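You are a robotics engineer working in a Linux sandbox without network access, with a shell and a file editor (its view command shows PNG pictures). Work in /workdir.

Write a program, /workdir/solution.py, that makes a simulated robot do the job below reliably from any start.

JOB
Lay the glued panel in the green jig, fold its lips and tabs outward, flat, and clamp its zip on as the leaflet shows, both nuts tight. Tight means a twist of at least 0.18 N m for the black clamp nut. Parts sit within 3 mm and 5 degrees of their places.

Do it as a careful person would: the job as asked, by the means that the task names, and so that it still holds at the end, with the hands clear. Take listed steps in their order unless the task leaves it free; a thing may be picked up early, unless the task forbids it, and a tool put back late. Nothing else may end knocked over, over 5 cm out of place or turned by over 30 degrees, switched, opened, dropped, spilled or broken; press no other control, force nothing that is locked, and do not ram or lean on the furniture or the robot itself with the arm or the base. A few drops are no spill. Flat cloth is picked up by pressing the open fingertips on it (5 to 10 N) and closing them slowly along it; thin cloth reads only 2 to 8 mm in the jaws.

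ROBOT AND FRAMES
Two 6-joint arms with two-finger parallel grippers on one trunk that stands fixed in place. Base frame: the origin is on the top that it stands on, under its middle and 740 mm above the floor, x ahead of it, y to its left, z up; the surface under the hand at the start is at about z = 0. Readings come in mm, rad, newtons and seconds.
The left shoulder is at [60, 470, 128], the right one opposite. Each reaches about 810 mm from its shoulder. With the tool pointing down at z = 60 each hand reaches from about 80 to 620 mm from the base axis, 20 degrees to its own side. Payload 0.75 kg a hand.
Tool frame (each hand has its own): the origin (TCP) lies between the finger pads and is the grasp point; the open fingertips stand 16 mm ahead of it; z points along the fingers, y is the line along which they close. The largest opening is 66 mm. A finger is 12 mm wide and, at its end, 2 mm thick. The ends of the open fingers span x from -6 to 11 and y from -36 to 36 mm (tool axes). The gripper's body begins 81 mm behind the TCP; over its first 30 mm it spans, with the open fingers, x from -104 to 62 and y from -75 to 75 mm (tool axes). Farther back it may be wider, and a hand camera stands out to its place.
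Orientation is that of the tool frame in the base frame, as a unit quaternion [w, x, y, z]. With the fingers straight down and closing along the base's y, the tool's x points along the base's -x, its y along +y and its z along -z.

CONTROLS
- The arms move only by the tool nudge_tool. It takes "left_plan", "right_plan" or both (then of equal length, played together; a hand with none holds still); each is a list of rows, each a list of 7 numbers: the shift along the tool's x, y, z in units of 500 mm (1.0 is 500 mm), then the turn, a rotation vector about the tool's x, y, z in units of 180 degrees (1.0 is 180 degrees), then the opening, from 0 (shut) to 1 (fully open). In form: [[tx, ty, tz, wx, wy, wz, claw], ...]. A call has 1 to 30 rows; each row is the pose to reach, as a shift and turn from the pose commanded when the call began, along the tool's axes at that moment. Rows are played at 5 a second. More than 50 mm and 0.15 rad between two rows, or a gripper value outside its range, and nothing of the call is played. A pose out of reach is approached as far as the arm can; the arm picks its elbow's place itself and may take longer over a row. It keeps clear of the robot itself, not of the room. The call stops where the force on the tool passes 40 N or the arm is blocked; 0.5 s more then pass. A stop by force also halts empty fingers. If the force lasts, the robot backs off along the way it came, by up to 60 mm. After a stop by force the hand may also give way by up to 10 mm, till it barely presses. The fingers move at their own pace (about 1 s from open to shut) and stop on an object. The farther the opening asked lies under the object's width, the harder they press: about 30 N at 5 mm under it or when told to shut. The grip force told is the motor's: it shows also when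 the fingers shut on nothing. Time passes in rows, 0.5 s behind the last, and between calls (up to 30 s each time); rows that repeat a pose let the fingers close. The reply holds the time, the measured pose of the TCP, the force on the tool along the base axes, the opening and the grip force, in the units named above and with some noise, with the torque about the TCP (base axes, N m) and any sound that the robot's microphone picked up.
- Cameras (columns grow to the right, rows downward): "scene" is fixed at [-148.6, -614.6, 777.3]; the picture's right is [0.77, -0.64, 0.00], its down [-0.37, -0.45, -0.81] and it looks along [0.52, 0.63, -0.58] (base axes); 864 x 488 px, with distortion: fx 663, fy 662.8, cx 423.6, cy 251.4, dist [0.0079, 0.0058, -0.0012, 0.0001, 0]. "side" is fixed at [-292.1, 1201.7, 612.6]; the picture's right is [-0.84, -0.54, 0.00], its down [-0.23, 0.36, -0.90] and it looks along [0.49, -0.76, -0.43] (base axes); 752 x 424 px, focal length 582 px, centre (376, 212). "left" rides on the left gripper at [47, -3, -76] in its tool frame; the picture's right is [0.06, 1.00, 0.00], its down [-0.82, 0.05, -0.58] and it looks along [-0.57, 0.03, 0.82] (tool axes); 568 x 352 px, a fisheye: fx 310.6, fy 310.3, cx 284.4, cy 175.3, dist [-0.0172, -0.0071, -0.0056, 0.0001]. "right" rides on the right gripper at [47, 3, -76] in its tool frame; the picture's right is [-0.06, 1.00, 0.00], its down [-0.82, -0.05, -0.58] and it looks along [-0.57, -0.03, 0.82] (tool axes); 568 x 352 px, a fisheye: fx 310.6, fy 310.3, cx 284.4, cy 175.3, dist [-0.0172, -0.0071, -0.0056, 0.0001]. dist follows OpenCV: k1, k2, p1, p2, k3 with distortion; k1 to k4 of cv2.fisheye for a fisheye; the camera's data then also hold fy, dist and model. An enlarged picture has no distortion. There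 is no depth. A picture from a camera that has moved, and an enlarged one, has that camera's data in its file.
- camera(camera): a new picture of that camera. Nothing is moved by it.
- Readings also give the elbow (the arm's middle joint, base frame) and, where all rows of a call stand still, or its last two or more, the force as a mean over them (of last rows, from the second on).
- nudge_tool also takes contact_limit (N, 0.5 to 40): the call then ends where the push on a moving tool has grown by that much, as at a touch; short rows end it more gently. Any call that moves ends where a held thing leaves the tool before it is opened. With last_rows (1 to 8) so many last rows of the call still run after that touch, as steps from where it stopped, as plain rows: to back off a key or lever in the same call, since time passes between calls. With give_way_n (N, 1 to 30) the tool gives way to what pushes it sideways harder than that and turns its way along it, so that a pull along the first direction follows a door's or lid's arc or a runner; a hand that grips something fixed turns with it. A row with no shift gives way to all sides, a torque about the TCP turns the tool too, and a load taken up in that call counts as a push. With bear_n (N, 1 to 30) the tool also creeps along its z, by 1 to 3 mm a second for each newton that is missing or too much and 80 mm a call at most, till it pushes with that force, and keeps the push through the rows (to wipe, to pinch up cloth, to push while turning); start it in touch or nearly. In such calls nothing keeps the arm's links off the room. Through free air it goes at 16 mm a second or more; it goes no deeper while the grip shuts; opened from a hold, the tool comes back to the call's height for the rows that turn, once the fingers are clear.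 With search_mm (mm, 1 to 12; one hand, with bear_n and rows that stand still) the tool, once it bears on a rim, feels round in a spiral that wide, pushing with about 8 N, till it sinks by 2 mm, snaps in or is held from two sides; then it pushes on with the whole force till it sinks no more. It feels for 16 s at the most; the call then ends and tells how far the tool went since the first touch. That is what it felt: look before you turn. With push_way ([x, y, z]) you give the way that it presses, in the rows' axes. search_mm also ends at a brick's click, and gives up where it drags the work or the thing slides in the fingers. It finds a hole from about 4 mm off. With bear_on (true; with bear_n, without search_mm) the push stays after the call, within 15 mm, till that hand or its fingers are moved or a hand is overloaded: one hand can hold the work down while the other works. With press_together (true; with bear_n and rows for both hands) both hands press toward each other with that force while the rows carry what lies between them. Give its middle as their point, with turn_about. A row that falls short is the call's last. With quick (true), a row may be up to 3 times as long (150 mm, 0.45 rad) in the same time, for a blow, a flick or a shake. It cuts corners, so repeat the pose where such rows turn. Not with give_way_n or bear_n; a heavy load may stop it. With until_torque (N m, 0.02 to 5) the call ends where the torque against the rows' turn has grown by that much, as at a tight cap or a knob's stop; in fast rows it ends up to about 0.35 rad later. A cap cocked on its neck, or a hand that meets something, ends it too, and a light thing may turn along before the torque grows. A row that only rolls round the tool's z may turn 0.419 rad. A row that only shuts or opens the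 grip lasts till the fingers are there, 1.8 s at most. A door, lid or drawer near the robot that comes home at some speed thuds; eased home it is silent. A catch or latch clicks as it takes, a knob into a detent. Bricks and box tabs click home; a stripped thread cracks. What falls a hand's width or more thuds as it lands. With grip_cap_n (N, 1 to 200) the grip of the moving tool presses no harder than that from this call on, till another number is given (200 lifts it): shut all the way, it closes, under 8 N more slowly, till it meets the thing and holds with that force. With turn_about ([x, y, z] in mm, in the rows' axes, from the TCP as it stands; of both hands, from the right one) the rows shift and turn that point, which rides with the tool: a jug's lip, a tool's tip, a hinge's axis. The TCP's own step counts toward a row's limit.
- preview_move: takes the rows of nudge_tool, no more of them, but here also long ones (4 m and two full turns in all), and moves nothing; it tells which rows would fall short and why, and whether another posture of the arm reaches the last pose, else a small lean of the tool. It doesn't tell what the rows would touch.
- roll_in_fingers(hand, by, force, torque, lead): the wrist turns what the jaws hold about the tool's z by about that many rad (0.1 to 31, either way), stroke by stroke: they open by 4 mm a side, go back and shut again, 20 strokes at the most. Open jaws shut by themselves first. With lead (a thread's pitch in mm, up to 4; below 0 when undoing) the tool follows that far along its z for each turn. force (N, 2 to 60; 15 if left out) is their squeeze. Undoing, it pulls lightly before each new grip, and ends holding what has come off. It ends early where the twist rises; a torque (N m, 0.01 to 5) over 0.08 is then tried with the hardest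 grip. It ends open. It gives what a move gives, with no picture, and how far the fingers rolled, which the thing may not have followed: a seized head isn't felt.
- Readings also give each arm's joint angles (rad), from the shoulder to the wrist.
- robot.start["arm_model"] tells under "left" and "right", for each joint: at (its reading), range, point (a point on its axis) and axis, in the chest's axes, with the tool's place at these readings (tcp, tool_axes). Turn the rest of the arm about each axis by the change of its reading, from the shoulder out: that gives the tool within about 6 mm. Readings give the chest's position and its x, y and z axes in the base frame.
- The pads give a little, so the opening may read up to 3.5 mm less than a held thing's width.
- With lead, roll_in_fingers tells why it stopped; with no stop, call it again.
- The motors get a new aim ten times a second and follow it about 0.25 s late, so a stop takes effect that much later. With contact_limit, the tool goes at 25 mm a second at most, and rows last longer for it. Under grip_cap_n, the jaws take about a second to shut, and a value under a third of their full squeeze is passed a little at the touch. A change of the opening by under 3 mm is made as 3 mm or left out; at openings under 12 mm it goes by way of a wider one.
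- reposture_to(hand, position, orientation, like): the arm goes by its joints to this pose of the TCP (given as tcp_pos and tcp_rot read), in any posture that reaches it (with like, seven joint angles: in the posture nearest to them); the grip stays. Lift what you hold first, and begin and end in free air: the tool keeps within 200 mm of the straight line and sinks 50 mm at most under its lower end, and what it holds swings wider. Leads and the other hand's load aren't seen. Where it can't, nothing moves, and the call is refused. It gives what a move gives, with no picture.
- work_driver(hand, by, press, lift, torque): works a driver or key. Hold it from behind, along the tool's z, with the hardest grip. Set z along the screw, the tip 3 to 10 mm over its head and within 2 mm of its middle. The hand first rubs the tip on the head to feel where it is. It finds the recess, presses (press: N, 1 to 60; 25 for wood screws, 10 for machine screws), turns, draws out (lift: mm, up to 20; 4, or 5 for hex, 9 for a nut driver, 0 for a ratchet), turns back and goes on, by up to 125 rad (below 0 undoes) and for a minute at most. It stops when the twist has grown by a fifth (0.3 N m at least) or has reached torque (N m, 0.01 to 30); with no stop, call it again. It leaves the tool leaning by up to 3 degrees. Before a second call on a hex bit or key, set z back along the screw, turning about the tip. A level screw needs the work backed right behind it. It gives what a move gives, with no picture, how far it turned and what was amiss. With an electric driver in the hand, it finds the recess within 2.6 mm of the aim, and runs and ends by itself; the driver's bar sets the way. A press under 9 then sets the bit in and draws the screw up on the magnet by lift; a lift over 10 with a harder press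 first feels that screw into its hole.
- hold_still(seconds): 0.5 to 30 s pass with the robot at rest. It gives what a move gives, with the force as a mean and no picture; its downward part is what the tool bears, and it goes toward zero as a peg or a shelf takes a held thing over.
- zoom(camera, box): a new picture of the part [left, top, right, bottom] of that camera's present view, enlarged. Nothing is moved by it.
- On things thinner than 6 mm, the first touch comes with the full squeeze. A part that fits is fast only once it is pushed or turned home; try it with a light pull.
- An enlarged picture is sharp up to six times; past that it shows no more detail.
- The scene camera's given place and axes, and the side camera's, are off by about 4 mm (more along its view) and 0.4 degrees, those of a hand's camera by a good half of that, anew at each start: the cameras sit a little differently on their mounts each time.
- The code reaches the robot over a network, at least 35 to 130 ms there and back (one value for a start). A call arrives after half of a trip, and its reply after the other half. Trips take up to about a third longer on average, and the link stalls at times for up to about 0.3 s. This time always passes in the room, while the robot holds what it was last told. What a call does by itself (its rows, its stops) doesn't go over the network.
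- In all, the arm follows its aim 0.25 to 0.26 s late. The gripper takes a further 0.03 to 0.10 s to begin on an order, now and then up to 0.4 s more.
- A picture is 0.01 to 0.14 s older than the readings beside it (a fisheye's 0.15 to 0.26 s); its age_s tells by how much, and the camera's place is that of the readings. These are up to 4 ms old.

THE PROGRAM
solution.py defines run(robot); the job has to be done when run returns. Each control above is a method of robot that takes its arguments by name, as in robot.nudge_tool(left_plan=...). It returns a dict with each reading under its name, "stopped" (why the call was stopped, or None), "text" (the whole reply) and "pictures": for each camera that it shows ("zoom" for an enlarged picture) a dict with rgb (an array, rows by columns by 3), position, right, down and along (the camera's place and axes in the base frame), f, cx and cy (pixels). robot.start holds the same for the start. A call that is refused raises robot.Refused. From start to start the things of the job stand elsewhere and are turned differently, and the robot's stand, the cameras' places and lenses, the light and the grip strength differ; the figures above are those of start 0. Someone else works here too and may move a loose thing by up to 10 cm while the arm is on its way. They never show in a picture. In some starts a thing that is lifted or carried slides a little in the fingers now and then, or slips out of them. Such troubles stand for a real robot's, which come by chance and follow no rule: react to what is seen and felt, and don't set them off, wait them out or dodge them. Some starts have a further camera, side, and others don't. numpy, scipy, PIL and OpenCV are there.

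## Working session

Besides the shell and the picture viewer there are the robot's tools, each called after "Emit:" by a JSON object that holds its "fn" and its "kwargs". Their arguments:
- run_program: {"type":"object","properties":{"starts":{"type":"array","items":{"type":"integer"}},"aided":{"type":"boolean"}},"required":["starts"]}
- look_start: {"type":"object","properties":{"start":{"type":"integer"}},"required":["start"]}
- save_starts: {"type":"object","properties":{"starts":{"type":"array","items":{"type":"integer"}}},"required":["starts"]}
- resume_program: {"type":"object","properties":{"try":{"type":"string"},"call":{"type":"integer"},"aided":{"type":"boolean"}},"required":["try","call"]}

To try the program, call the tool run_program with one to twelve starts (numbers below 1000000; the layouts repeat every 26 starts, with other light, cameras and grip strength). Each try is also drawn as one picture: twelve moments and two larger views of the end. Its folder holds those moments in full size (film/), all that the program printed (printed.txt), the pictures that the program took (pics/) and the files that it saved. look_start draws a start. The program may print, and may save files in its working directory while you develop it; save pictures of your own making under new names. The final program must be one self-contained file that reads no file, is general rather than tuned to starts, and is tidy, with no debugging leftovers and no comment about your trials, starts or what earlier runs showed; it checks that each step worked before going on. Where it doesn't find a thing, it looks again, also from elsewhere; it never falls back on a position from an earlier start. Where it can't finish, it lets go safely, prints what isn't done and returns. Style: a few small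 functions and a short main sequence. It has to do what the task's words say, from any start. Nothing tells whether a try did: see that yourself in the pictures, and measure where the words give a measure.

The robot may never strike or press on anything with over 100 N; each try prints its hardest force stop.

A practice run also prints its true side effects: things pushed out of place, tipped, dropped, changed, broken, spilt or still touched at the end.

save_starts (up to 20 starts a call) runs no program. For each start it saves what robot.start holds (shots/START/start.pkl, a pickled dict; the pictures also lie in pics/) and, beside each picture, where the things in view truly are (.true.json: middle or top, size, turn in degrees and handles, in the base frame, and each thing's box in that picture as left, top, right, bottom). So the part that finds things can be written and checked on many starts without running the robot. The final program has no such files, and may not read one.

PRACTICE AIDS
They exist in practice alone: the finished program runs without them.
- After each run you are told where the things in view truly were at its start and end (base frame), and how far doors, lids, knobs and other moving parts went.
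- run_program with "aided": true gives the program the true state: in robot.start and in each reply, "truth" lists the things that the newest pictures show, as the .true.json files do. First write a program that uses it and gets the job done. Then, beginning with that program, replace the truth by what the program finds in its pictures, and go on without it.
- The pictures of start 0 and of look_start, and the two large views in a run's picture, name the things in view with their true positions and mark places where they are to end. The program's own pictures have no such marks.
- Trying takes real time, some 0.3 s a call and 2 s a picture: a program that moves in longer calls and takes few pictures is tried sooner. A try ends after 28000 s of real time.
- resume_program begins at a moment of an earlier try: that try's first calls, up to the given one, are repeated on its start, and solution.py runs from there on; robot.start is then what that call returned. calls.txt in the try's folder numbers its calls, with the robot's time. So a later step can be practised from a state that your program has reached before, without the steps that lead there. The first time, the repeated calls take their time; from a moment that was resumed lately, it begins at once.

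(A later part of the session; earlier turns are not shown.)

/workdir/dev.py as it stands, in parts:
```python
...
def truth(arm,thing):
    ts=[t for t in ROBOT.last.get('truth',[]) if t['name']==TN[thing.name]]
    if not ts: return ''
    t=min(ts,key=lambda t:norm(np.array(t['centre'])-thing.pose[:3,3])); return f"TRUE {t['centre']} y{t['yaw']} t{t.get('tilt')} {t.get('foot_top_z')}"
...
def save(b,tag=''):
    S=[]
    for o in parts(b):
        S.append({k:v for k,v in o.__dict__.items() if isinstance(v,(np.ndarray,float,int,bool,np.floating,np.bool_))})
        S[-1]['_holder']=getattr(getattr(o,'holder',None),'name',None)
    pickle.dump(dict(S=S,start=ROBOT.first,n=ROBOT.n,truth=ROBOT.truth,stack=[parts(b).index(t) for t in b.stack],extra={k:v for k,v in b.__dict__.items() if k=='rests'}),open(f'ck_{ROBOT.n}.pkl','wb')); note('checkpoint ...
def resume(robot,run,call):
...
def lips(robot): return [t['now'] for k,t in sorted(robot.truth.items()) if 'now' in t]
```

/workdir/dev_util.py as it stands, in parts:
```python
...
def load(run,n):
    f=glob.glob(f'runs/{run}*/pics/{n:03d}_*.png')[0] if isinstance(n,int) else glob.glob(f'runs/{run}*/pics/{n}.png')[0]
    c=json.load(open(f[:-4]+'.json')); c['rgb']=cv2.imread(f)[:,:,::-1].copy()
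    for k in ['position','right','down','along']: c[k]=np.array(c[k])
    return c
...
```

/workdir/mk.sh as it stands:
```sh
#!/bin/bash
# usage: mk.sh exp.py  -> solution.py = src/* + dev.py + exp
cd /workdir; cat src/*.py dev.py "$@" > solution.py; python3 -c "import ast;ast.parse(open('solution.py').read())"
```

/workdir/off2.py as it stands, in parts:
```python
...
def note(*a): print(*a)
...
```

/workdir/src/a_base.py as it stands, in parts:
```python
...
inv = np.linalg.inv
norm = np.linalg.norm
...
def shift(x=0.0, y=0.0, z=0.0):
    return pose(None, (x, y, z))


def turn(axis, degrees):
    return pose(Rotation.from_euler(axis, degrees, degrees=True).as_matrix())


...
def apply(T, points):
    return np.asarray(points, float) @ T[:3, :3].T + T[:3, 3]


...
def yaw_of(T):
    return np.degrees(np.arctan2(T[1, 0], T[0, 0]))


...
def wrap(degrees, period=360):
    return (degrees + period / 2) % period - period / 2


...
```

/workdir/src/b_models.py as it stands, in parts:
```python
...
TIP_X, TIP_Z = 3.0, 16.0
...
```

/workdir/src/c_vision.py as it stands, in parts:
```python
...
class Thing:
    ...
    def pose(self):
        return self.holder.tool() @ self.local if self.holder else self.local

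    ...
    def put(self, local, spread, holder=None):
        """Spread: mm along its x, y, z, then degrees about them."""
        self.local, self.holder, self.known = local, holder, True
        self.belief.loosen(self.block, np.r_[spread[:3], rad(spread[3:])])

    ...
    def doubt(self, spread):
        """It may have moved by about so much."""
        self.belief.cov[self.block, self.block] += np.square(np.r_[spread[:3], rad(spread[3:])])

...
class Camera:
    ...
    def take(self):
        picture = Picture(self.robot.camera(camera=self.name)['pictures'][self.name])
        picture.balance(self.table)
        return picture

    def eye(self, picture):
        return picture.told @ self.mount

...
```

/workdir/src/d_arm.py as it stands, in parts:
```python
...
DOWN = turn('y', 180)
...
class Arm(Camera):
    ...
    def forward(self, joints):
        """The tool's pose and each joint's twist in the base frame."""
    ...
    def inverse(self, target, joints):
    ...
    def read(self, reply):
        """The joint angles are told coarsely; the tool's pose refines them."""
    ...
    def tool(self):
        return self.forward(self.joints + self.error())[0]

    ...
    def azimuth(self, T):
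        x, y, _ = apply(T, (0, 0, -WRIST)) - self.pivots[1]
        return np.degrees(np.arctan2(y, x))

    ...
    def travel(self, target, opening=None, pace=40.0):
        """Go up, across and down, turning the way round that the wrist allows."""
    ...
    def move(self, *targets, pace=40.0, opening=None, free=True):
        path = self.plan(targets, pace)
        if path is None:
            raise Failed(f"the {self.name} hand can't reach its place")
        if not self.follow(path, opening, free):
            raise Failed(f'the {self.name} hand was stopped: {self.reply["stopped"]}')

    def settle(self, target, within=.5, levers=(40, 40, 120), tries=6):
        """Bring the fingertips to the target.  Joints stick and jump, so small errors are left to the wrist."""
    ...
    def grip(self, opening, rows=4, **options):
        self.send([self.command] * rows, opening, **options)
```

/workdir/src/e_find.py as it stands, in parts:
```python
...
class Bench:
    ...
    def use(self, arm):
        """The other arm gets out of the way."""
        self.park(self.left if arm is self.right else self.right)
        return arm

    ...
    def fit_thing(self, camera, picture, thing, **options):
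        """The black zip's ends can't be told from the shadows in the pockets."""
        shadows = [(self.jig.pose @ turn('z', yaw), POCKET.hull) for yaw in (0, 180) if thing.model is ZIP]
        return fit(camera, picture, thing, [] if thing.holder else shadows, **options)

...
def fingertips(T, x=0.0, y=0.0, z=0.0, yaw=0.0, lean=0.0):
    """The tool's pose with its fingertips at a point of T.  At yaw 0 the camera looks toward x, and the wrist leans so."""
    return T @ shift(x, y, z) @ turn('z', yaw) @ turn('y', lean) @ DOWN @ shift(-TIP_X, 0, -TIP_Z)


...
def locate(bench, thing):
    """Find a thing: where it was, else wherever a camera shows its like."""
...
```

Emit:
{"fn": "run_program", "kwargs": {"starts": [1,3,4,6], "aided": true}}

```text
start 1: the program ran to its end; ended at 167 s after 66 calls; force stops 0; side effects: none; picture: runs/035_start1/film.png
truly, at the start (base frame, mm): glued purse panel middle [335.0, 416.0, 15.0], turned -88.0 degrees; black zip middle [317.0, -147.0, 17.0], turned 34.0 degrees; white stiffener frame middle [354.0, -202.0, 15.0], turned 34.0 degrees; red press pad middle [439.0, 149.0, 17.0], turned -91.0 degrees; press bar middle [503.0, 148.0, 18.0], turned -91.0 degrees; black clamp nut middle [133.0, 341.0, 8.0], turned 90.0 degrees; black clamp nut middle [582.0, 373.0, 8.0], turned -56.0 degrees; letter e type middle [388.0, -467.0, 20.0], turned -90.0 degrees; letter r type middle [388.0, -511.0, 20.0], turned 90.0 degrees; letter t type middle [442.0, -489.0, 20.0], turned -90.0 degrees; letter m type middle [442.0, -533.0, 20.0], turned -90.0 degrees; slotted plate middle [370.0, -365.0, 17.0], turned 0.0 degrees; type board middle [415.0, -555.0, 5.0], turned -90.0 degrees; plate rest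 middle [370.0, -365.0, 7.0], turned -90.0 degrees; leaflet middle [609.0, -555.0, 133.0], turned -90.0 degrees; lower window lip middle [359.0, 416.0, 19.0], turned to 68.0 degrees (shut 0.0, open 110.0)
truly, at the end (base frame, mm): glued purse panel middle [335.0, 416.0, 15.0], turned -88.0 degrees; black zip middle [319.0, -149.0, 17.0], turned 33.0 degrees; white stiffener frame middle [354.0, -202.0, 15.0], turned 34.0 degrees; red press pad middle [439.0, 149.0, 17.0], turned -91.0 degrees; press bar middle [503.0, 148.0, 18.0], turned -91.0 degrees; black clamp nut middle [133.0, 341.0, 8.0], turned 90.0 degrees; black clamp nut middle [582.0, 373.0, 8.0], turned -56.0 degrees; zip rest middle [335.0, -174.0, 7.0], turned -56.0 degrees; lower window lip middle [359.0, 416.0, 19.0], turned to 68.0 degrees (shut 0.0, open 110.0); upper window lip middle [372.0, 417.0, 19.0], turned to 68.0 degrees (shut 0.0, open 110.0); panel rest middle [335.0, 416.0, 7.0], turned -88.0 degrees; slotted plate middle [370.0, -365.0, 17.0], turned 0.0 degrees; plate rest middle [370.0, -365.0, 7.0], turned -90.0 degrees; letter e type middle [388.0, -467.0, 20.0], turned -90.0 degrees; bar rest middle [471.0, 148.0, 7.0], turned -91.0 degrees; letter t type middle [442.0, -489.0, 20.0], turned -90.0 degrees
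truly, parts that move: lower window lip turns from 0 (shut) to 110 (open) degrees: 68 at the start, 68 to 68 on the way, 68 at the end; upper window lip turns from 0 (shut) to 110 (open) degrees: 68 at the start, 68 to 68 on the way, 68 at the end; second end tab turns from 0 (shut) to 110 (open) degrees: 68 at the start, 68 to 68 on the way, 68 at the end

start 3: the program ran to its end; ended at 163 s after 66 calls; force stops 0; side effects: none; picture: runs/035_start3/film.png
truly, at the start (base frame, mm): glued purse panel middle [320.0, 402.0, 15.0], turned -91.0 degrees; black zip middle [223.0, -78.0, 17.0], turned -23.0 degrees; white stiffener frame middle [197.0, -139.0, 15.0], turned -23.0 degrees; red press pad middle [428.0, 98.0, 17.0], turned -91.0 degrees; press bar middle [492.0, 97.0, 18.0], turned -91.0 degrees; black clamp nut middle [426.0, 416.0, 8.0], turned 67.0 degrees; black clamp nut middle [444.0, 296.0, 8.0], turned 142.0 degrees; letter e type middle [388.0, -467.0, 20.0], turned -90.0 degrees; letter r type middle [388.0, -511.0, 20.0], turned 90.0 degrees; letter t type middle [442.0, -489.0, 20.0], turned -90.0 degrees; letter m type middle [442.0, -533.0, 20.0], turned -90.0 degrees; slotted plate middle [370.0, -365.0, 17.0], turned 0.0 degrees; type board middle [415.0, -555.0, 5.0], turned -90.0 degrees; plate rest middle [370.0, -365.0, 7.0], turned -90.0 degrees; upper window lip middle [357.0, 401.0, 19.0], turned to 68.0 degrees (shut 0.0, open 110.0); lower window lip middle [344.0, 401.0, 19.0], turned to 68.0 degrees (shut 0.0, open 110.0)
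truly, at the end (base frame, mm): glued purse panel middle [320.0, 402.0, 15.0], turned -91.0 degrees; black zip middle [225.0, -78.0, 17.0], turned -24.0 degrees; white stiffener frame middle [197.0, -139.0, 15.0], turned -23.0 degrees; red press pad middle [428.0, 98.0, 17.0], turned -91.0 degrees; press bar middle [492.0, 97.0, 18.0], turned -91.0 degrees; black clamp nut middle [426.0, 416.0, 8.0], turned 67.0 degrees; black clamp nut middle [444.0, 296.0, 8.0], turned 142.0 degrees; zip rest middle [210.0, -108.0, 7.0], turned -113.0 degrees; lower window lip middle [344.0, 401.0, 19.0], turned to 68.0 degrees (shut 0.0, open 110.0); upper window lip middle [357.0, 401.0, 19.0], turned to 68.0 degrees (shut 0.0, open 110.0); panel rest middle [320.0, 402.0, 7.0], turned -91.0 degrees; bar rest middle [460.0, 98.0, 7.0], turned -91.0 degrees; slotted plate middle [370.0, -365.0, 17.0], turned 0.0 degrees; plate rest middle [370.0, -365.0, 7.0], turned -90.0 degrees; letter e type middle [388.0, -467.0, 20.0], turned -90.0 degrees
truly, parts that move: upper window lip turns from 0 (shut) to 110 (open) degrees: 68 at the start, 68 to 68 on the way, 68 at the end; lower window lip turns from 0 (shut) to 110 (open) degrees: 68 at the start, 68 to 68 on the way, 68 at the end; second end tab turns from 0 (shut) to 110 (open) degrees: 68 at the start, 68 to 68 on the way, 68 at the end

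start 4: the program ran to its end; ended at 115 s after 47 calls; force stops 0; side effects: none; picture: runs/035_start4/film.png
truly, at the start (base frame, mm): glued purse panel middle [232.0, 416.0, 15.0], turned -99.0 degrees; black zip middle [355.0, -118.0, 17.0], turned -20.0 degrees; white stiffener frame middle [332.0, -179.0, 15.0], turned -20.0 degrees; red press pad middle [438.0, 115.0, 17.0], turned -90.0 degrees; press bar middle [502.0, 115.0, 18.0], turned -90.0 degrees; black clamp nut middle [439.0, 270.0, 8.0], turned 130.0 degrees; black clamp nut middle [502.0, 337.0, 8.0], turned -74.0 degrees; letter e type middle [388.0, -467.0, 20.0], turned -90.0 degrees; letter r type middle [388.0, -511.0, 20.0], turned 90.0 degrees; letter t type middle [442.0, -489.0, 20.0], turned -90.0 degrees; letter m type middle [442.0, -533.0, 20.0], turned -90.0 degrees; slotted plate middle [370.0, -365.0, 17.0], turned 0.0 degrees; type board middle [415.0, -555.0, 5.0], turned -90.0 degrees; plate rest middle [370.0, -365.0, 7.0], turned -90.0 degrees; leaflet middle [609.0, -555.0, 133.0], turned -90.0 degrees; upper window lip middle [269.0, 410.0, 19.0], turned to 68.0 degrees (shut 0.0, open 110.0)
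truly, at the end (base frame, mm): glued purse panel middle [232.0, 416.0, 15.0], turned -99.0 degrees; black zip middle [346.0, -107.0, 17.0], turned -22.0 degrees; white stiffener frame middle [332.0, -179.0, 15.0], turned -20.0 degrees; red press pad middle [438.0, 115.0, 17.0], turned -90.0 degrees; press bar middle [502.0, 115.0, 18.0], turned -90.0 degrees; black clamp nut middle [439.0, 270.0, 8.0], turned 130.0 degrees; black clamp nut middle [502.0, 337.0, 8.0], turned -74.0 degrees; zip rest middle [343.0, -148.0, 7.0], turned -110.0 degrees; upper window lip middle [269.0, 410.0, 19.0], turned to 68.0 degrees (shut 0.0, open 110.0); lower window lip middle [256.0, 412.0, 19.0], turned to 68.0 degrees (shut 0.0, open 110.0); panel rest middle [232.0, 416.0, 7.0], turned -99.0 degrees; slotted plate middle [370.0, -365.0, 17.0], turned 0.0 degrees; plate rest middle [370.0, -365.0, 7.0], turned -90.0 degrees; bar rest middle [470.0, 115.0, 7.0], turned -90.0 degrees; leaflet middle [641.0, 98.0, 133.0], turned -89.0 degrees; letter e type middle [388.0, -467.0, 20.0], turned -90.0 degrees
truly, parts that move: upper window lip turns from 0 (shut) to 110 (open) degrees: 68 at the start, 68 to 68 on the way, 68 at the end; lower window lip turns from 0 (shut) to 110 (open) degrees: 68 at the start, 68 to 68 on the way, 68 at the end; first end tab turns from 0 (shut) to 110 (open) degrees: 68 at the start, 68 to 68 on the way, 68 at the end; second end tab turns from 0 (shut) to 110 (open) degrees: 68 at the start, 68 to 68 on the way, 68 at the end

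start 6: the program ran to its end; ended at 167 s after 68 calls; force stops 0; side effects: none; picture: runs/035_start6/film.png
truly, at the start (base frame, mm): glued purse panel middle [276.0, 423.0, 15.0], turned -104.0 degrees; black zip middle [324.0, -134.0, 17.0], turned 25.0 degrees; white stiffener frame middle [351.0, -194.0, 15.0], turned 25.0 degrees; red press pad middle [438.0, 115.0, 17.0], turned -90.0 degrees; press bar middle [502.0, 115.0, 18.0], turned -90.0 degrees; black clamp nut middle [444.0, 322.0, 8.0], turned -79.0 degrees; black clamp nut middle [447.0, 408.0, 8.0], turned 74.0 degrees; letter e type middle [388.0, -467.0, 20.0], turned -90.0 degrees; letter r type middle [388.0, -511.0, 20.0], turned 90.0 degrees; letter t type middle [442.0, -489.0, 20.0], turned -90.0 degrees; letter m type middle [442.0, -533.0, 20.0], turned -90.0 degrees; slotted plate middle [370.0, -365.0, 17.0], turned 0.0 degrees; type board middle [415.0, -555.0, 5.0], turned -90.0 degrees; plate rest middle [370.0, -365.0, 7.0], turned -90.0 degrees; leaflet middle [609.0, -555.0, 133.0], turned -90.0 degrees; upper window lip middle [312.0, 414.0, 19.0], turned to 68.0 degrees (shut 0.0, open 110.0)
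truly, at the end (base frame, mm): glued purse panel middle [276.0, 423.0, 15.0], turned -104.0 degrees; black zip middle [325.0, -134.0, 17.0], turned 25.0 degrees; white stiffener frame middle [351.0, -194.0, 15.0], turned 25.0 degrees; red press pad middle [438.0, 115.0, 17.0], turned -90.0 degrees; press bar middle [502.0, 115.0, 18.0], turned -90.0 degrees; black clamp nut middle [444.0, 322.0, 8.0], turned -79.0 degrees; black clamp nut middle [447.0, 408.0, 8.0], turned 74.0 degrees; zip rest middle [337.0, -164.0, 7.0], turned -65.0 degrees; lower window lip middle [299.0, 417.0, 19.0], turned to 68.0 degrees (shut 0.0, open 110.0); upper window lip middle [312.0, 414.0, 19.0], turned to 68.0 degrees (shut 0.0, open 110.0); panel rest middle [276.0, 423.0, 7.0], turned -104.0 degrees; slotted plate middle [370.0, -365.0, 17.0], turned 0.0 degrees; plate rest middle [370.0, -365.0, 7.0], turned -90.0 degrees; bar rest middle [470.0, 115.0, 7.0], turned -90.0 degrees; letter e type middle [388.0, -467.0, 20.0], turned -90.0 degrees; letter t type middle [442.0, -489.0, 20.0], turned -90.0 degrees
truly, parts that move: upper window lip turns from 0 (shut) to 110 (open) degrees: 68 at the start, 68 to 68 on the way, 68 at the end; lower window lip turns from 0 (shut) to 110 (open) degrees: 68 at the start, 68 to 68 on the way, 68 at the end; second end tab turns from 0 (shut) to 110 (open) degrees: 68 at the start, 68 to 68 on the way, 68 at the end
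```

```bash
cd /workdir && for s in 1 3 4 6; do echo == $s; sed -n '/----/,$p' runs/035_start$s/log.txt | cut -c1-160; done
```

```text
== 1
[32] ---- depth -5 force 8 y 0 lean 0 actual [-1.07 -0.75 -5.04] 29.6 TRUE [318.0, -148.0, 17.0] y33.0 t0 [14.0, 20.0]
[33] lift 29.6 rel [-0.62  3.03  0.35] 0 [24.0, 30.0]
[34] away 29.6 rel [-1.48  2.37  0.7 ] 0 [60.0, 66.0]
[35] back 29.6 rel [-1.14  2.3   0.78] 0 [32.0, 37.0]
[36] away 29.6 rel [-1.59  1.9   0.7 ] 0 [59.0, 65.0]
[37] back 29.6 rel [-0.86  3.    0.55] 0 [33.0, 39.0]
[45] ---- depth -5 force 20 y 0 lean 0 actual [ 0.28  2.14 -5.27] 29.2 TRUE [319.0, -148.0, 17.0] y34.0 t0 [14.0, 20.0]
[46] lift 29.2 rel [-1.1   3.41  0.58] 0 [24.0, 29.0]
[47] away 29.2 rel [-1.17  2.82  0.7 ] 0 [59.0, 65.0]
[48] back 29.2 rel [-1.19  3.36  0.1 ] 0 [33.0, 39.0]
[49] away 29.2 rel [-1.06  2.79  0.45] 0 [59.0, 65.0]
[50] back 29.2 rel [-0.41  3.39  0.28] 0 [33.0, 39.0]
[58] ---- depth -5 force 8 y 0 lean 0 actual [ 0.34 -0.53 -4.53] 29.6 TRUE [319.0, -147.0, 17.0] y33.0 t0 [14.0, 19.0]
[59] lift 29.6 rel [-2.31  3.26  0.2 ] 0 [24.0, 30.0]
[60] away 29.6 rel [-2.06  3.51  0.73] 0 [59.0, 65.0]
[61] back 29.6 rel [-1.43  3.62 -0.24] 0 [33.0, 39.0]
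[62] away 29.6 rel [-1.83  3.51 -0.09] 0 [59.0, 66.0]
[63] back 29.6 rel [-2.33  3.08  0.12] 0 [32.0, 38.0]
== 3
[32] ---- depth -5 force 8 y 0 lean 0 actual [ 1.14 -0.66 -6.47] 29.4 TRUE [224.0, -77.0, 17.0] y-23.0 t0 [14.0, 20.0]
[33] lift 29.4 rel [ 2.57 -0.04 -0.05] 0 [22.0, 27.0]
[34] away 29.4 rel [ 2.83 -1.72  0.07] 0 [61.0, 67.0]
[35] back 29.4 rel [ 2.22 -0.39  0.68] 0 [31.0, 36.0]
[36] away 29.4 rel [ 2.9  -2.15 -0.46] 0 [61.0, 67.0]
[37] back 29.4 rel [ 2.52 -0.63 -0.17] 0 [29.0, 34.0]
[45] ---- depth -5 force 20 y 0 lean 0 actual [ 0.32  0.49 -3.81] 29.1 TRUE [224.0, -77.0, 17.0] y-24.0 t0 [14.0, 20.0]
[46] lift 29.1 rel [ 2.54 -0.21  0.41] 0 [22.0, 28.0]
[47] away 29.1 rel [ 2.55 -1.61  0.27] 0 [62.0, 67.0]
[48] back 29.1 rel [ 1.89 -0.96  0.99] 0 [31.0, 37.0]
[49] away 29.1 rel [ 2.25 -1.08  0.28] 0 [61.0, 67.0]
[50] back 29.1 rel [ 2.52 -1.16  0.86] 0 [31.0, 37.0]
[58] ---- depth -5 force 8 y 0 lean 0 actual [-0.26 -0.24 -4.95] 29.4 TRUE [225.0, -78.0, 17.0] y-24.0 t0 [14.0, 20.0]
[59] lift 29.4 rel [ 2.42 -0.87  0.63] 0 [23.0, 30.0]
[60] away 29.4 rel [ 1.91 -2.19 -0.07] 0 [61.0, 67.0]
[61] back 29.4 rel [ 2.17 -1.12  0.69] 0 [32.0, 37.0]
[62] away 29.4 rel [ 1.55 -1.97 -0.18] 0 [59.0, 65.0]
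[63] back 29.4 rel [ 2.15 -1.52  0.08] 0 [31.0, 37.0]
== 4
[31] ---- depth -5 force 8 y 0 lean 0 actual [ 1.14 -0.6  -6.53] 29.4 TRUE [355.0, -116.0, 17.0] y-20.0 t0 [14.0, 20.0]
[32] lift 29.4 rel [-1.48  1.92  0.88] 0 [24.0, 30.0]
[33] away 29.4 rel [-0.6   1.65  0.22] 0 [60.0, 66.0]
[34] back 29.4 rel [-1.72  1.92  0.16] 0 [33.0, 38.0]
[35] away 29.4 rel [-0.57  1.48  0.75] 0 [59.0, 64.0]
[36] back 29.4 rel [-1.8   2.02 -1.97] 1 [28.0, 36.0]
[44] ---- depth -5 force 20 y 0 lean 0 actual [ 0.05 -1.03 -3.93] 29.1 TRUE [356.0, -115.0, 17.0] y-20.0 t0 [14.0, 19.0]
[45] lift 29.1 rel [-1.26  0.45  0.29] 0 [22.0, 28.0]
[46] away 29.1 rel [-1.93  0.62 -2.56] 1 [56.0, 63.0]
[47] FAIL the right hand was stopped: stopped in row 12 (right hand): the held thing left the tool; the commanded pose is now the measured one
[47] fail 0.0 rel [-11.78   6.79 -63.43] 0 [14.0, 19.0]
== 6
[34] ---- depth -5 force 8 y 0 lean 0 actual [ 0.42 -1.24 -4.47] 29.5 TRUE [324.0, -134.0, 17.0] y25.0 t0 [14.0, 19.0]
[35] lift 29.5 rel [-1.43  3.11 -0.17] 0 [21.0, 27.0]
[36] away 29.5 rel [-2.02  2.17  0.72] 1 [59.0, 65.0]
[37] back 29.5 rel [-1.34  3.56  0.42] 0 [33.0, 39.0]
[38] away 29.5 rel [-2.44  2.17  0.16] 0 [59.0, 65.0]
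[39] back 29.5 rel [-1.66  4.03  0.01] 0 [33.0, 38.0]
[47] ---- depth -5 force 20 y 0 lean 0 actual [-0.49  0.32 -4.69] 29.1 TRUE [324.0, -133.0, 17.0] y25.0 t0 [14.0, 19.0]
[48] lift 29.1 rel [-1.46  2.5   0.75] 0 [22.0, 28.0]
[49] away 29.1 rel [-1.85  2.34  0.56] 0 [61.0, 67.0]
[50] back 29.1 rel [-1.18  2.58  0.72] 0 [32.0, 37.0]
[51] away 29.1 rel [-2.62  1.88  0.67] 0 [59.0, 65.0]
[52] back 29.1 rel [-1.47  3.19  0.49] 0 [33.0, 39.0]
[60] ---- depth -5 force 8 y 0 lean 0 actual [ 0.16 -1.46 -4.97] 29.5 TRUE [325.0, -134.0, 17.0] y25.0 t0 [14.0, 19.0]
[61] lift 29.5 rel [-0.88  3.32  0.81] 0 [23.0, 29.0]
[62] away 29.5 rel [-1.54  1.29  0.09] 0 [60.0, 67.0]
[63] back 29.5 rel [-0.79  3.57  0.63] 0 [32.0, 37.0]
[64] away 29.5 rel [-2.22  2.34  0.44] 0 [61.0, 67.0]
[65] back 29.5 rel [-1.15  2.95 -0.17] 0 [30.0, 37.0]
```

```bash
cd /workdir
ls runs/035_start1 runs/035_start3 runs/035_start6 | grep ck_; cat > e7.py <<'EOF'
def put_on_table(b,arm,t,grasp,force,where,width):
    ab=lambda h: shift(z=h)@t.pose@grasp
    arm.travel(ab(32),width)
    t.doubt([2,2,.1,.05,.05,1]); pic=arm.take(); ok=b.fit_thing(arm,pic,t,widest=22)
    arm.move(ab(12),pace=10); arm.settle(ab(12)); arm.move(ab(0),pace=4); arm.grip(0,8,grip_cap_n=force)
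    arm.move(ab(15),pace=5); arm.travel(shift(z=6)@where@grasp,pace=25); arm.grip(width,5); arm.move(shift(z=25)@arm.tool(),pace=10)
    t.put(where,[3,3,.1,.05,.05,2]); note('put',t.name,truth(arm,t))
def attempt(b,arm,t,x,y,yaw,width,press,force,lean=0):
    grasp=fingertips(np.eye(4),x,y,0,yaw,lean)
    ab=lambda h: shift(z=h)@t.pose@grasp
    arm.move(ab(30),opening=width,pace=20) if norm(arm.tool()[:3,3]-ab(30)[:3,3])<100 else arm.travel(ab(30),width)
    t.doubt([3,3,.1,.05,.05,2]); pic=arm.take(); ok=b.fit_thing(arm,pic,t,widest=22)
    arm.move(ab(10),pace=10); arm.settle(ab(10),within=.8); arm.move(ab(-press),pace=3,free=False); arm.grip(width,2)
    d=apply(inv(t.pose)@arm.tool(),(TIP_X,0,TIP_Z)); f=arm.force
    arm.grip(0,8,grip_cap_n=force); w=arm.width
    try:
        arm.move(ab(20),pace=4); r=truth(arm,t)
        arm.move(shift(15,15,0)@ab(20),ab(20),pace=10); r2=truth(arm,t)
    except Failed as e: r=r2='LOST'
    note('----',t.name,'open',width,'press',press,'force',force,'lean',lean,'fit',ok,'at',d,f,'w',w,arm.width,r,r2[-14:])
    arm.move(ab(2),pace=4); arm.grip(width,5); arm.move(ab(30),pace=10)
def main(robot):
    b=resume(robot,'035_start1',CK); arm=b.use(b.right); t=b.zip
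    yaw=min((90,-90),key=lambda a:abs(wrap(yaw_of(t.pose)+a-arm.azimuth(t.pose@DOWN))))
    put_on_table(b,arm,t,fingertips(np.eye(4),0,0,-3,yaw,0),8,shift(170,-150)@turn('z',yaw_of(t.pose)-np.sign(yaw_of(t.pose)-90*(yaw<0)+90*(yaw>0))*0+ (0)),44)
    save(b,'zip on table')
    for width,press,force in ((42,3,8),(42,7,12),(42,12,20),(20,2,8),(20,5,15),(20,9,25)):
        attempt(b,arm,t,0,0,yaw,width,press,force)
EOF
python3 - <<'EOF'
import glob,re
print(glob.glob('/workdir/runs/035_start1/ck_*'))
EOF
grep -n "zip found\|checkpoint" runs/035_start1/log.txt; grep -n "recognise zip" runs/035_start1/log.txt
```

```text
ck_27.pkl
ck_27.pkl
ck_29.pkl
['/workdir/runs/035_start1/ck_27.pkl']
28:[27] checkpoint zip found
22:[25] recognise zip scene 0.1 140/140 e24/24 s-0.01 True [ 318.75 -151.63   14.02   -0.02    0.07  -56.36]
23:[25] recognise zip scene 0.1 104/140 e0/24 s-0.01 False [ 340.  -137.5   14.    -0.    -0.   -55. ]
24:[25] recognise zip scene 0.1 102/140 e0/24 s-0.01 False [ 295.  -167.5   14.    -0.    -0.   -55. ]
26:[27] recognise zip right 0.2 134/140 e24/24 s-0.07 True [ 318.37 -150.59   13.08   -0.25    0.07  -56.33]
```

View /workdir/runs/035_start1/film.png

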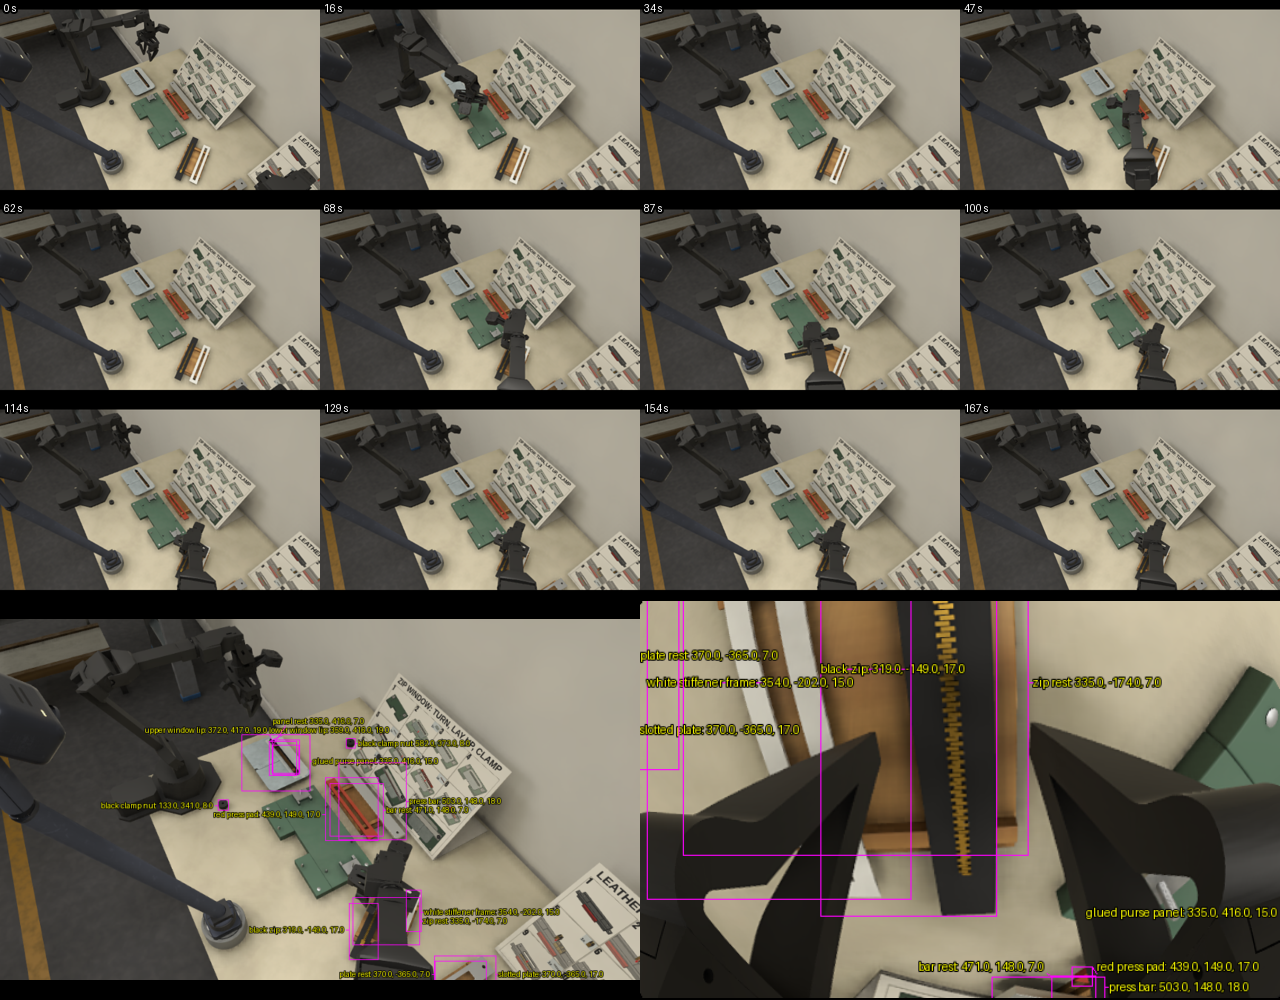

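```bash
cd /workdir && python3 - <<'EOF'
s=open('e7.py').read()
s=s[:s.index('def main')]+'''def main(robot):
    b=resume(robot,'035_start1',27); arm=b.use(b.right)
    for t,xy,w in ((b.zip,(190,-270),44),(b.frame,(165,-110),48)):
        if not t.known: locate(b,t)
        yaw=min((90,-90),key=lambda a:abs(wrap(yaw_of(t.pose)+a-arm.azimuth(t.pose@DOWN))))
        put_on_table(b,arm,t,fingertips(np.eye(4),0,0,-3,yaw,0),8,shift(*xy)@turn('z',yaw_of(t.pose)),w)
        save(b,t.name+' on table')
        for width,press,force in (((42,3,8),(42,7,12),(42,12,20),(20,2,8),(20,5,15),(20,9,25)) if t is b.zip else ((46,2,8),(46,5,8),(46,8,15))):
            attempt(b,arm,t,0,0,yaw,width,press,force)
    t=b.panel; locate(b,t); arm=b.use(b.left)
    put_on_table(b,arm,t,fingertips(np.eye(4),52.5,0,-3.5,-90,0),6,shift(140,150),41)
    save(b,'panel on table')
    for width,press,force in ((41,2,6),(41,4,6),(41,7,8)):
        attempt(b,arm,t,52.5,0,-90,width,press,force); note(lips(robot))
'''
open('e7.py','w').write(s)
EOF
./mk.sh e7.py
```

```text
(no output)
```

Emit:
{"fn": "resume_program", "kwargs": {"try": "035_start1", "call": 27, "aided": true}}

```text
start 1: the program crashed; ended at 150 s after 38 calls; force stops 1, the hardest at 57 N; side effects: none; picture: runs/036_start1/film.png
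truly, at the start (base frame, mm): glued purse panel middle [335.0, 416.0, 15.0], turned -88.0 degrees; black zip middle [317.0, -147.0, 17.0], turned 34.0 degrees; white stiffener frame middle [354.0, -202.0, 15.0], turned 34.0 degrees; red press pad middle [439.0, 149.0, 17.0], turned -91.0 degrees; press bar middle [503.0, 148.0, 18.0], turned -91.0 degrees; black clamp nut middle [133.0, 341.0, 8.0], turned 90.0 degrees; black clamp nut middle [582.0, 373.0, 8.0], turned -56.0 degrees; letter e type middle [388.0, -467.0, 20.0], turned -90.0 degrees; letter r type middle [388.0, -511.0, 20.0], turned 90.0 degrees; letter t type middle [442.0, -489.0, 20.0], turned -90.0 degrees; letter m type middle [442.0, -533.0, 20.0], turned -90.0 degrees; slotted plate middle [370.0, -365.0, 17.0], turned 0.0 degrees; type board middle [415.0, -555.0, 5.0], turned -90.0 degrees; plate rest middle [370.0, -365.0, 7.0], turned -90.0 degrees; leaflet middle [609.0, -555.0, 133.0], turned -90.0 degrees; lower window lip middle [359.0, 416.0, 19.0], turned to 68.0 degrees (shut 0.0, open 110.0)
truly, at the end (base frame, mm): glued purse panel middle [335.0, 416.0, 15.0], turned -88.0 degrees; black zip middle [192.0, -269.0, 10.0], turned 34.0 degrees; white stiffener frame middle [355.0, -202.0, 15.0], turned 34.0 degrees; red press pad middle [439.0, 149.0, 17.0], turned -91.0 degrees; press bar middle [503.0, 148.0, 18.0], turned -91.0 degrees; black clamp nut middle [133.0, 341.0, 8.0], turned 90.0 degrees; black clamp nut middle [582.0, 373.0, 8.0], turned -56.0 degrees; zip rest middle [336.0, -174.0, 7.0], turned -56.0 degrees; slotted plate middle [370.0, -365.0, 17.0], turned 0.0 degrees; plate rest middle [370.0, -365.0, 7.0], turned -90.0 degrees; lower window lip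 middle [359.0, 416.0, 19.0], turned to 68.0 degrees (shut 0.0, open 110.0); upper window lip middle [372.0, 417.0, 19.0], turned to 68.0 degrees (shut 0.0, open 110.0); panel rest middle [335.0, 416.0, 7.0], turned -88.0 degrees; letter e type middle [388.0, -467.0, 20.0], turned -90.0 degrees; letter r type middle [388.0, -511.0, 20.0], turned 90.0 degrees; letter t type middle [442.0, -489.0, 20.0], turned -90.0 degrees
truly, parts that move: lower window lip turns from 0 (shut) to 110 (open) degrees: 68 at the start, 68 to 68 on the way, 68 at the end; upper window lip turns from 0 (shut) to 110 (open) degrees: 68 at the start, 68 to 68 on the way, 68 at the end
Traceback (most recent call last):
  File "solution.py", line 1154, in run
    try: main(robot)
         ~~~~^^^^^^^
  File "solution.py", line 1208, in main
    attempt(b,arm,t,0,0,yaw,width,press,force)
    ~~~~~~~^^^^^^^^^^^^^^^^^^^^^^^^^^^^^^^^^^^
  File "solution.py", line 1191, in attempt
    arm.move(ab(10),pace=10); arm.settle(ab(10),within=.8); arm.move(ab(-press),pace=3,free=False); arm.grip(width,2)
                                                            ~~~~~~~~^^^^^^^^^^^^^^^^^^^^^^^^^^^^^^
  File "solution.py", line 699, in move
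    raise Failed(f'the {self.name} hand was stopped: {self.reply["stopped"]}')
<run_path>.Failed: the right hand was stopped: stopped in row 8 (right hand): the force on the tool passed its limit at 57 N (the readings are from after the stop); the commanded pose is now the measured one
```

```bash
cd /workdir && cat runs/036_start1/log.txt | cut -c1-220; python3 -c "
import json
d=json.load(open('shots/1/pics/000_scene.true.json')) if False else None
"; ls shots/1 shots/1/pics; python3 - <<'EOF'
import pickle
R=pickle.load(open('/workdir/runs/036_start1/rec.pkl','rb'))
for t in R['calls'][-1][2]['truth']:
    if 'rest' in t['name'] or 'zip' in t['name']: print({k:v for k,v in t.items() if k in('name','centre','size','yaw','tilt','foot_top_z')})
for k,kw,r in R['calls'][-8:]: print(k,r.get('right_tcp_pos'),r.get('right_contact_force'),r.get('right_gripper_width'))
EOF
```

```text
[37] put zip TRUE [191.0, -268.0, 10.0] y34.0 t4 [0.0, 20.0]
[37] checkpoint zip on table
[46] ---- zip open 42 press 3 force 8 lean 0 fit True at [-0.75  0.73 -2.26] [-0.9 -0.8 21.8] w 41.1 0.7 TRUE [191.0, -268.0, 10.0] y34.0 t4 [0.0, 20.0] t4 [0.0, 20.0]
[58] ---- zip open 42 press 7 force 12 lean 0 fit True at [ 0.13 -0.89 -2.4 ] [-4.9 -5.7 29.9] w 39.4 29.2 TRUE [191.0, -268.0, 26.0] y34.0 t4 [15.0, 37.0] 4 [15.0, 36.0]
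shots/1:
pics
start.pkl

shots/1/pics:
000_left.json
000_left.png
000_left.true.json
000_right.json
000_right.png
000_right.true.json
000_scene.json
000_scene.png
000_scene.true.json
000_side.json
000_side.png
000_side.true.json
{'name': 'black zip', 'centre': [192.0, -269.0, 10.0], 'size': [232.0, 30.0, 5.0], 'yaw': 34.0, 'tilt': 4, 'foot_top_z': [0.0, 20.0]}
{'name': 'zip rest', 'centre': [336.0, -174.0, 7.0], 'size': [110.0, 150.0, 14.0], 'yaw': -56.0, 'tilt': 0, 'foot_top_z': [0.0, 14.0]}
{'name': 'plate rest', 'centre': [370.0, -365.0, 7.0], 'size': [52.0, 150.0, 14.0], 'yaw': -90.0, 'tilt': 0, 'foot_top_z': [0.0, 14.0]}
{'name': 'panel rest', 'centre': [335.0, 416.0, 7.0], 'size': [140.0, 100.0, 14.0], 'yaw': -88.0, 'tilt': 0, 'foot_top_z': [0.0, 14.0]}
nudge_tool [204.1, -257.7, 38.8] [2.4, 1.6, -2.3] 29.2
nudge_tool [204.1, -257.5, 22.6] [1.9, 1.2, 7.7] 29.2
nudge_tool [204.0, -257.5, 22.7] [-1.6, -2.9, -0.5] 42.2
nudge_tool [202.4, -256.3, 49.4] [0.3, 1.2, 0.0] 42.2
nudge_tool [203.2, -257.6, 49.4] [0.7, 0.9, 0.2] 42.2
camera None None None
nudge_tool [203.1, -258.6, 29.3] [0.8, 2.7, 0.0] 42.2
nudge_tool [202.9, -258.6, 16.6] [-1.3, -2.8, 0.6] 42.2
```

```bash
cd /workdir && python3 - <<'EOF'
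s=open('e7.py').read()
a=s.index("    arm.move(ab(10),pace=10); arm.settle"); c=s.index("    try:\n        arm.move(ab(20)")
s=s[:a]+'''    arm.move(ab(6),pace=10); arm.settle(ab(6),within=.8)
    before=arm.tool(); cmd=arm.forward(arm.command)[0]
    arm.grip(width,5,bear_n=press); note(arm.reply['text'][:330].replace('\\n',' | '))
    d=apply(inv(t.pose)@arm.tool(),(TIP_X,0,TIP_Z)); f=arm.force
    arm.grip(0,8,grip_cap_n=force); w=arm.width; note('after grip',apply(inv(t.pose)@arm.tool(),(TIP_X,0,TIP_Z)),arm.force)
    arm.command=arm.inverse(cmd@shift(z=(inv(before)@arm.tool())[2,3]),arm.command)
'''+s[c:]
s=s.replace("(190,-270)","(165,-290)").replace("((42,3,8),(42,7,12),(42,12,20),(20,2,8),(20,5,15),(20,9,25))","((42,1,8),(42,3,8),(42,5,15),(20,1,8),(20,3,15))").replace("((46,2,8),(46,5,8),(46,8,15))","((46,1,8),(46,3,8),(46,5,15))").replace("((41,2,6),(41,4,6),(41,7,8))","((41,1,6),(41,2,6),(41,4,8))")
s=s.replace("r,r2[-14:])","r,r2[-14:],'tool at',apply(inv(t.pose)@arm.tool(),(TIP_X,0,TIP_Z)))").replace("arm.move(ab(2),pace=4)","arm.move(ab(3),pace=4)")
open('e7.py','w').write(s)
EOF
./mk.sh e7.py
```

```text
(no output)
```

Emit:
{"fn": "resume_program", "kwargs": {"try": "035_start1", "call": 27, "aided": true}}

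```text
start 1: the program ran to its end; ended at 404 s after 172 calls; force stops 0; side effects: none; picture: runs/037_start1/film.png
truly, at the start (base frame, mm): glued purse panel middle [335.0, 416.0, 15.0], turned -88.0 degrees; black zip middle [317.0, -147.0, 17.0], turned 34.0 degrees; white stiffener frame middle [354.0, -202.0, 15.0], turned 34.0 degrees; red press pad middle [439.0, 149.0, 17.0], turned -91.0 degrees; press bar middle [503.0, 148.0, 18.0], turned -91.0 degrees; black clamp nut middle [133.0, 341.0, 8.0], turned 90.0 degrees; black clamp nut middle [582.0, 373.0, 8.0], turned -56.0 degrees; letter e type middle [388.0, -467.0, 20.0], turned -90.0 degrees; letter r type middle [388.0, -511.0, 20.0], turned 90.0 degrees; letter t type middle [442.0, -489.0, 20.0], turned -90.0 degrees; letter m type middle [442.0, -533.0, 20.0], turned -90.0 degrees; slotted plate middle [370.0, -365.0, 17.0], turned 0.0 degrees; type board middle [415.0, -555.0, 5.0], turned -90.0 degrees; plate rest middle [370.0, -365.0, 7.0], turned -90.0 degrees; leaflet middle [609.0, -555.0, 133.0], turned -90.0 degrees; lower window lip middle [359.0, 416.0, 19.0], turned to 68.0 degrees (shut 0.0, open 110.0)
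truly, at the end (base frame, mm): glued purse panel middle [104.0, 153.0, 1.0], turned -88.0 degrees; black zip middle [163.0, -285.0, 3.0], turned 34.0 degrees; white stiffener frame middle [161.0, -110.0, 1.0], turned 33.0 degrees; red press pad middle [439.0, 149.0, 17.0], turned -91.0 degrees; press bar middle [503.0, 148.0, 18.0], turned -91.0 degrees; black clamp nut middle [133.0, 341.0, 8.0], turned 90.0 degrees; black clamp nut middle [582.0, 373.0, 8.0], turned -56.0 degrees; upper window lip middle [143.0, 154.0, 2.0], turned to 9.2 degrees (shut 0.0, open 110.0); lower window lip middle [128.0, 154.0, 5.0], turned to 68.0 degrees (shut 0.0, open 110.0); second end tab middle [137.0, 68.0, 4.0], turned to 68.0 degrees (shut 0.0, open 110.0); first end tab middle [132.0, 240.0, 4.0], turned to 68.0 degrees (shut 0.0, open 110.0); letter e type middle [388.0, -467.0, 20.0], turned -90.0 degrees; letter r type middle [388.0, -511.0, 20.0], turned 90.0 degrees; slotted plate middle [370.0, -365.0, 17.0], turned 0.0 degrees; plate rest middle [370.0, -365.0, 7.0], turned -90.0 degrees; letter t type middle [442.0, -489.0, 20.0], turned -90.0 degrees
truly, parts that move: lower window lip turns from 0 (shut) to 110 (open) degrees: 68 at the start, 68 to 68 on the way, 68 at the end; upper window lip turns from 0 (shut) to 110 (open) degrees: 68 at the start, 9.2 to 68 on the way, 9.2 at the end; first end tab turns from 0 (shut) to 110 (open) degrees: 68 at the start, 68 to 68 on the way, 68 at the end; second end tab turns from 0 (shut) to 110 (open) degrees: 68 at the start, 68 to 68 on the way, 68 at the end
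```

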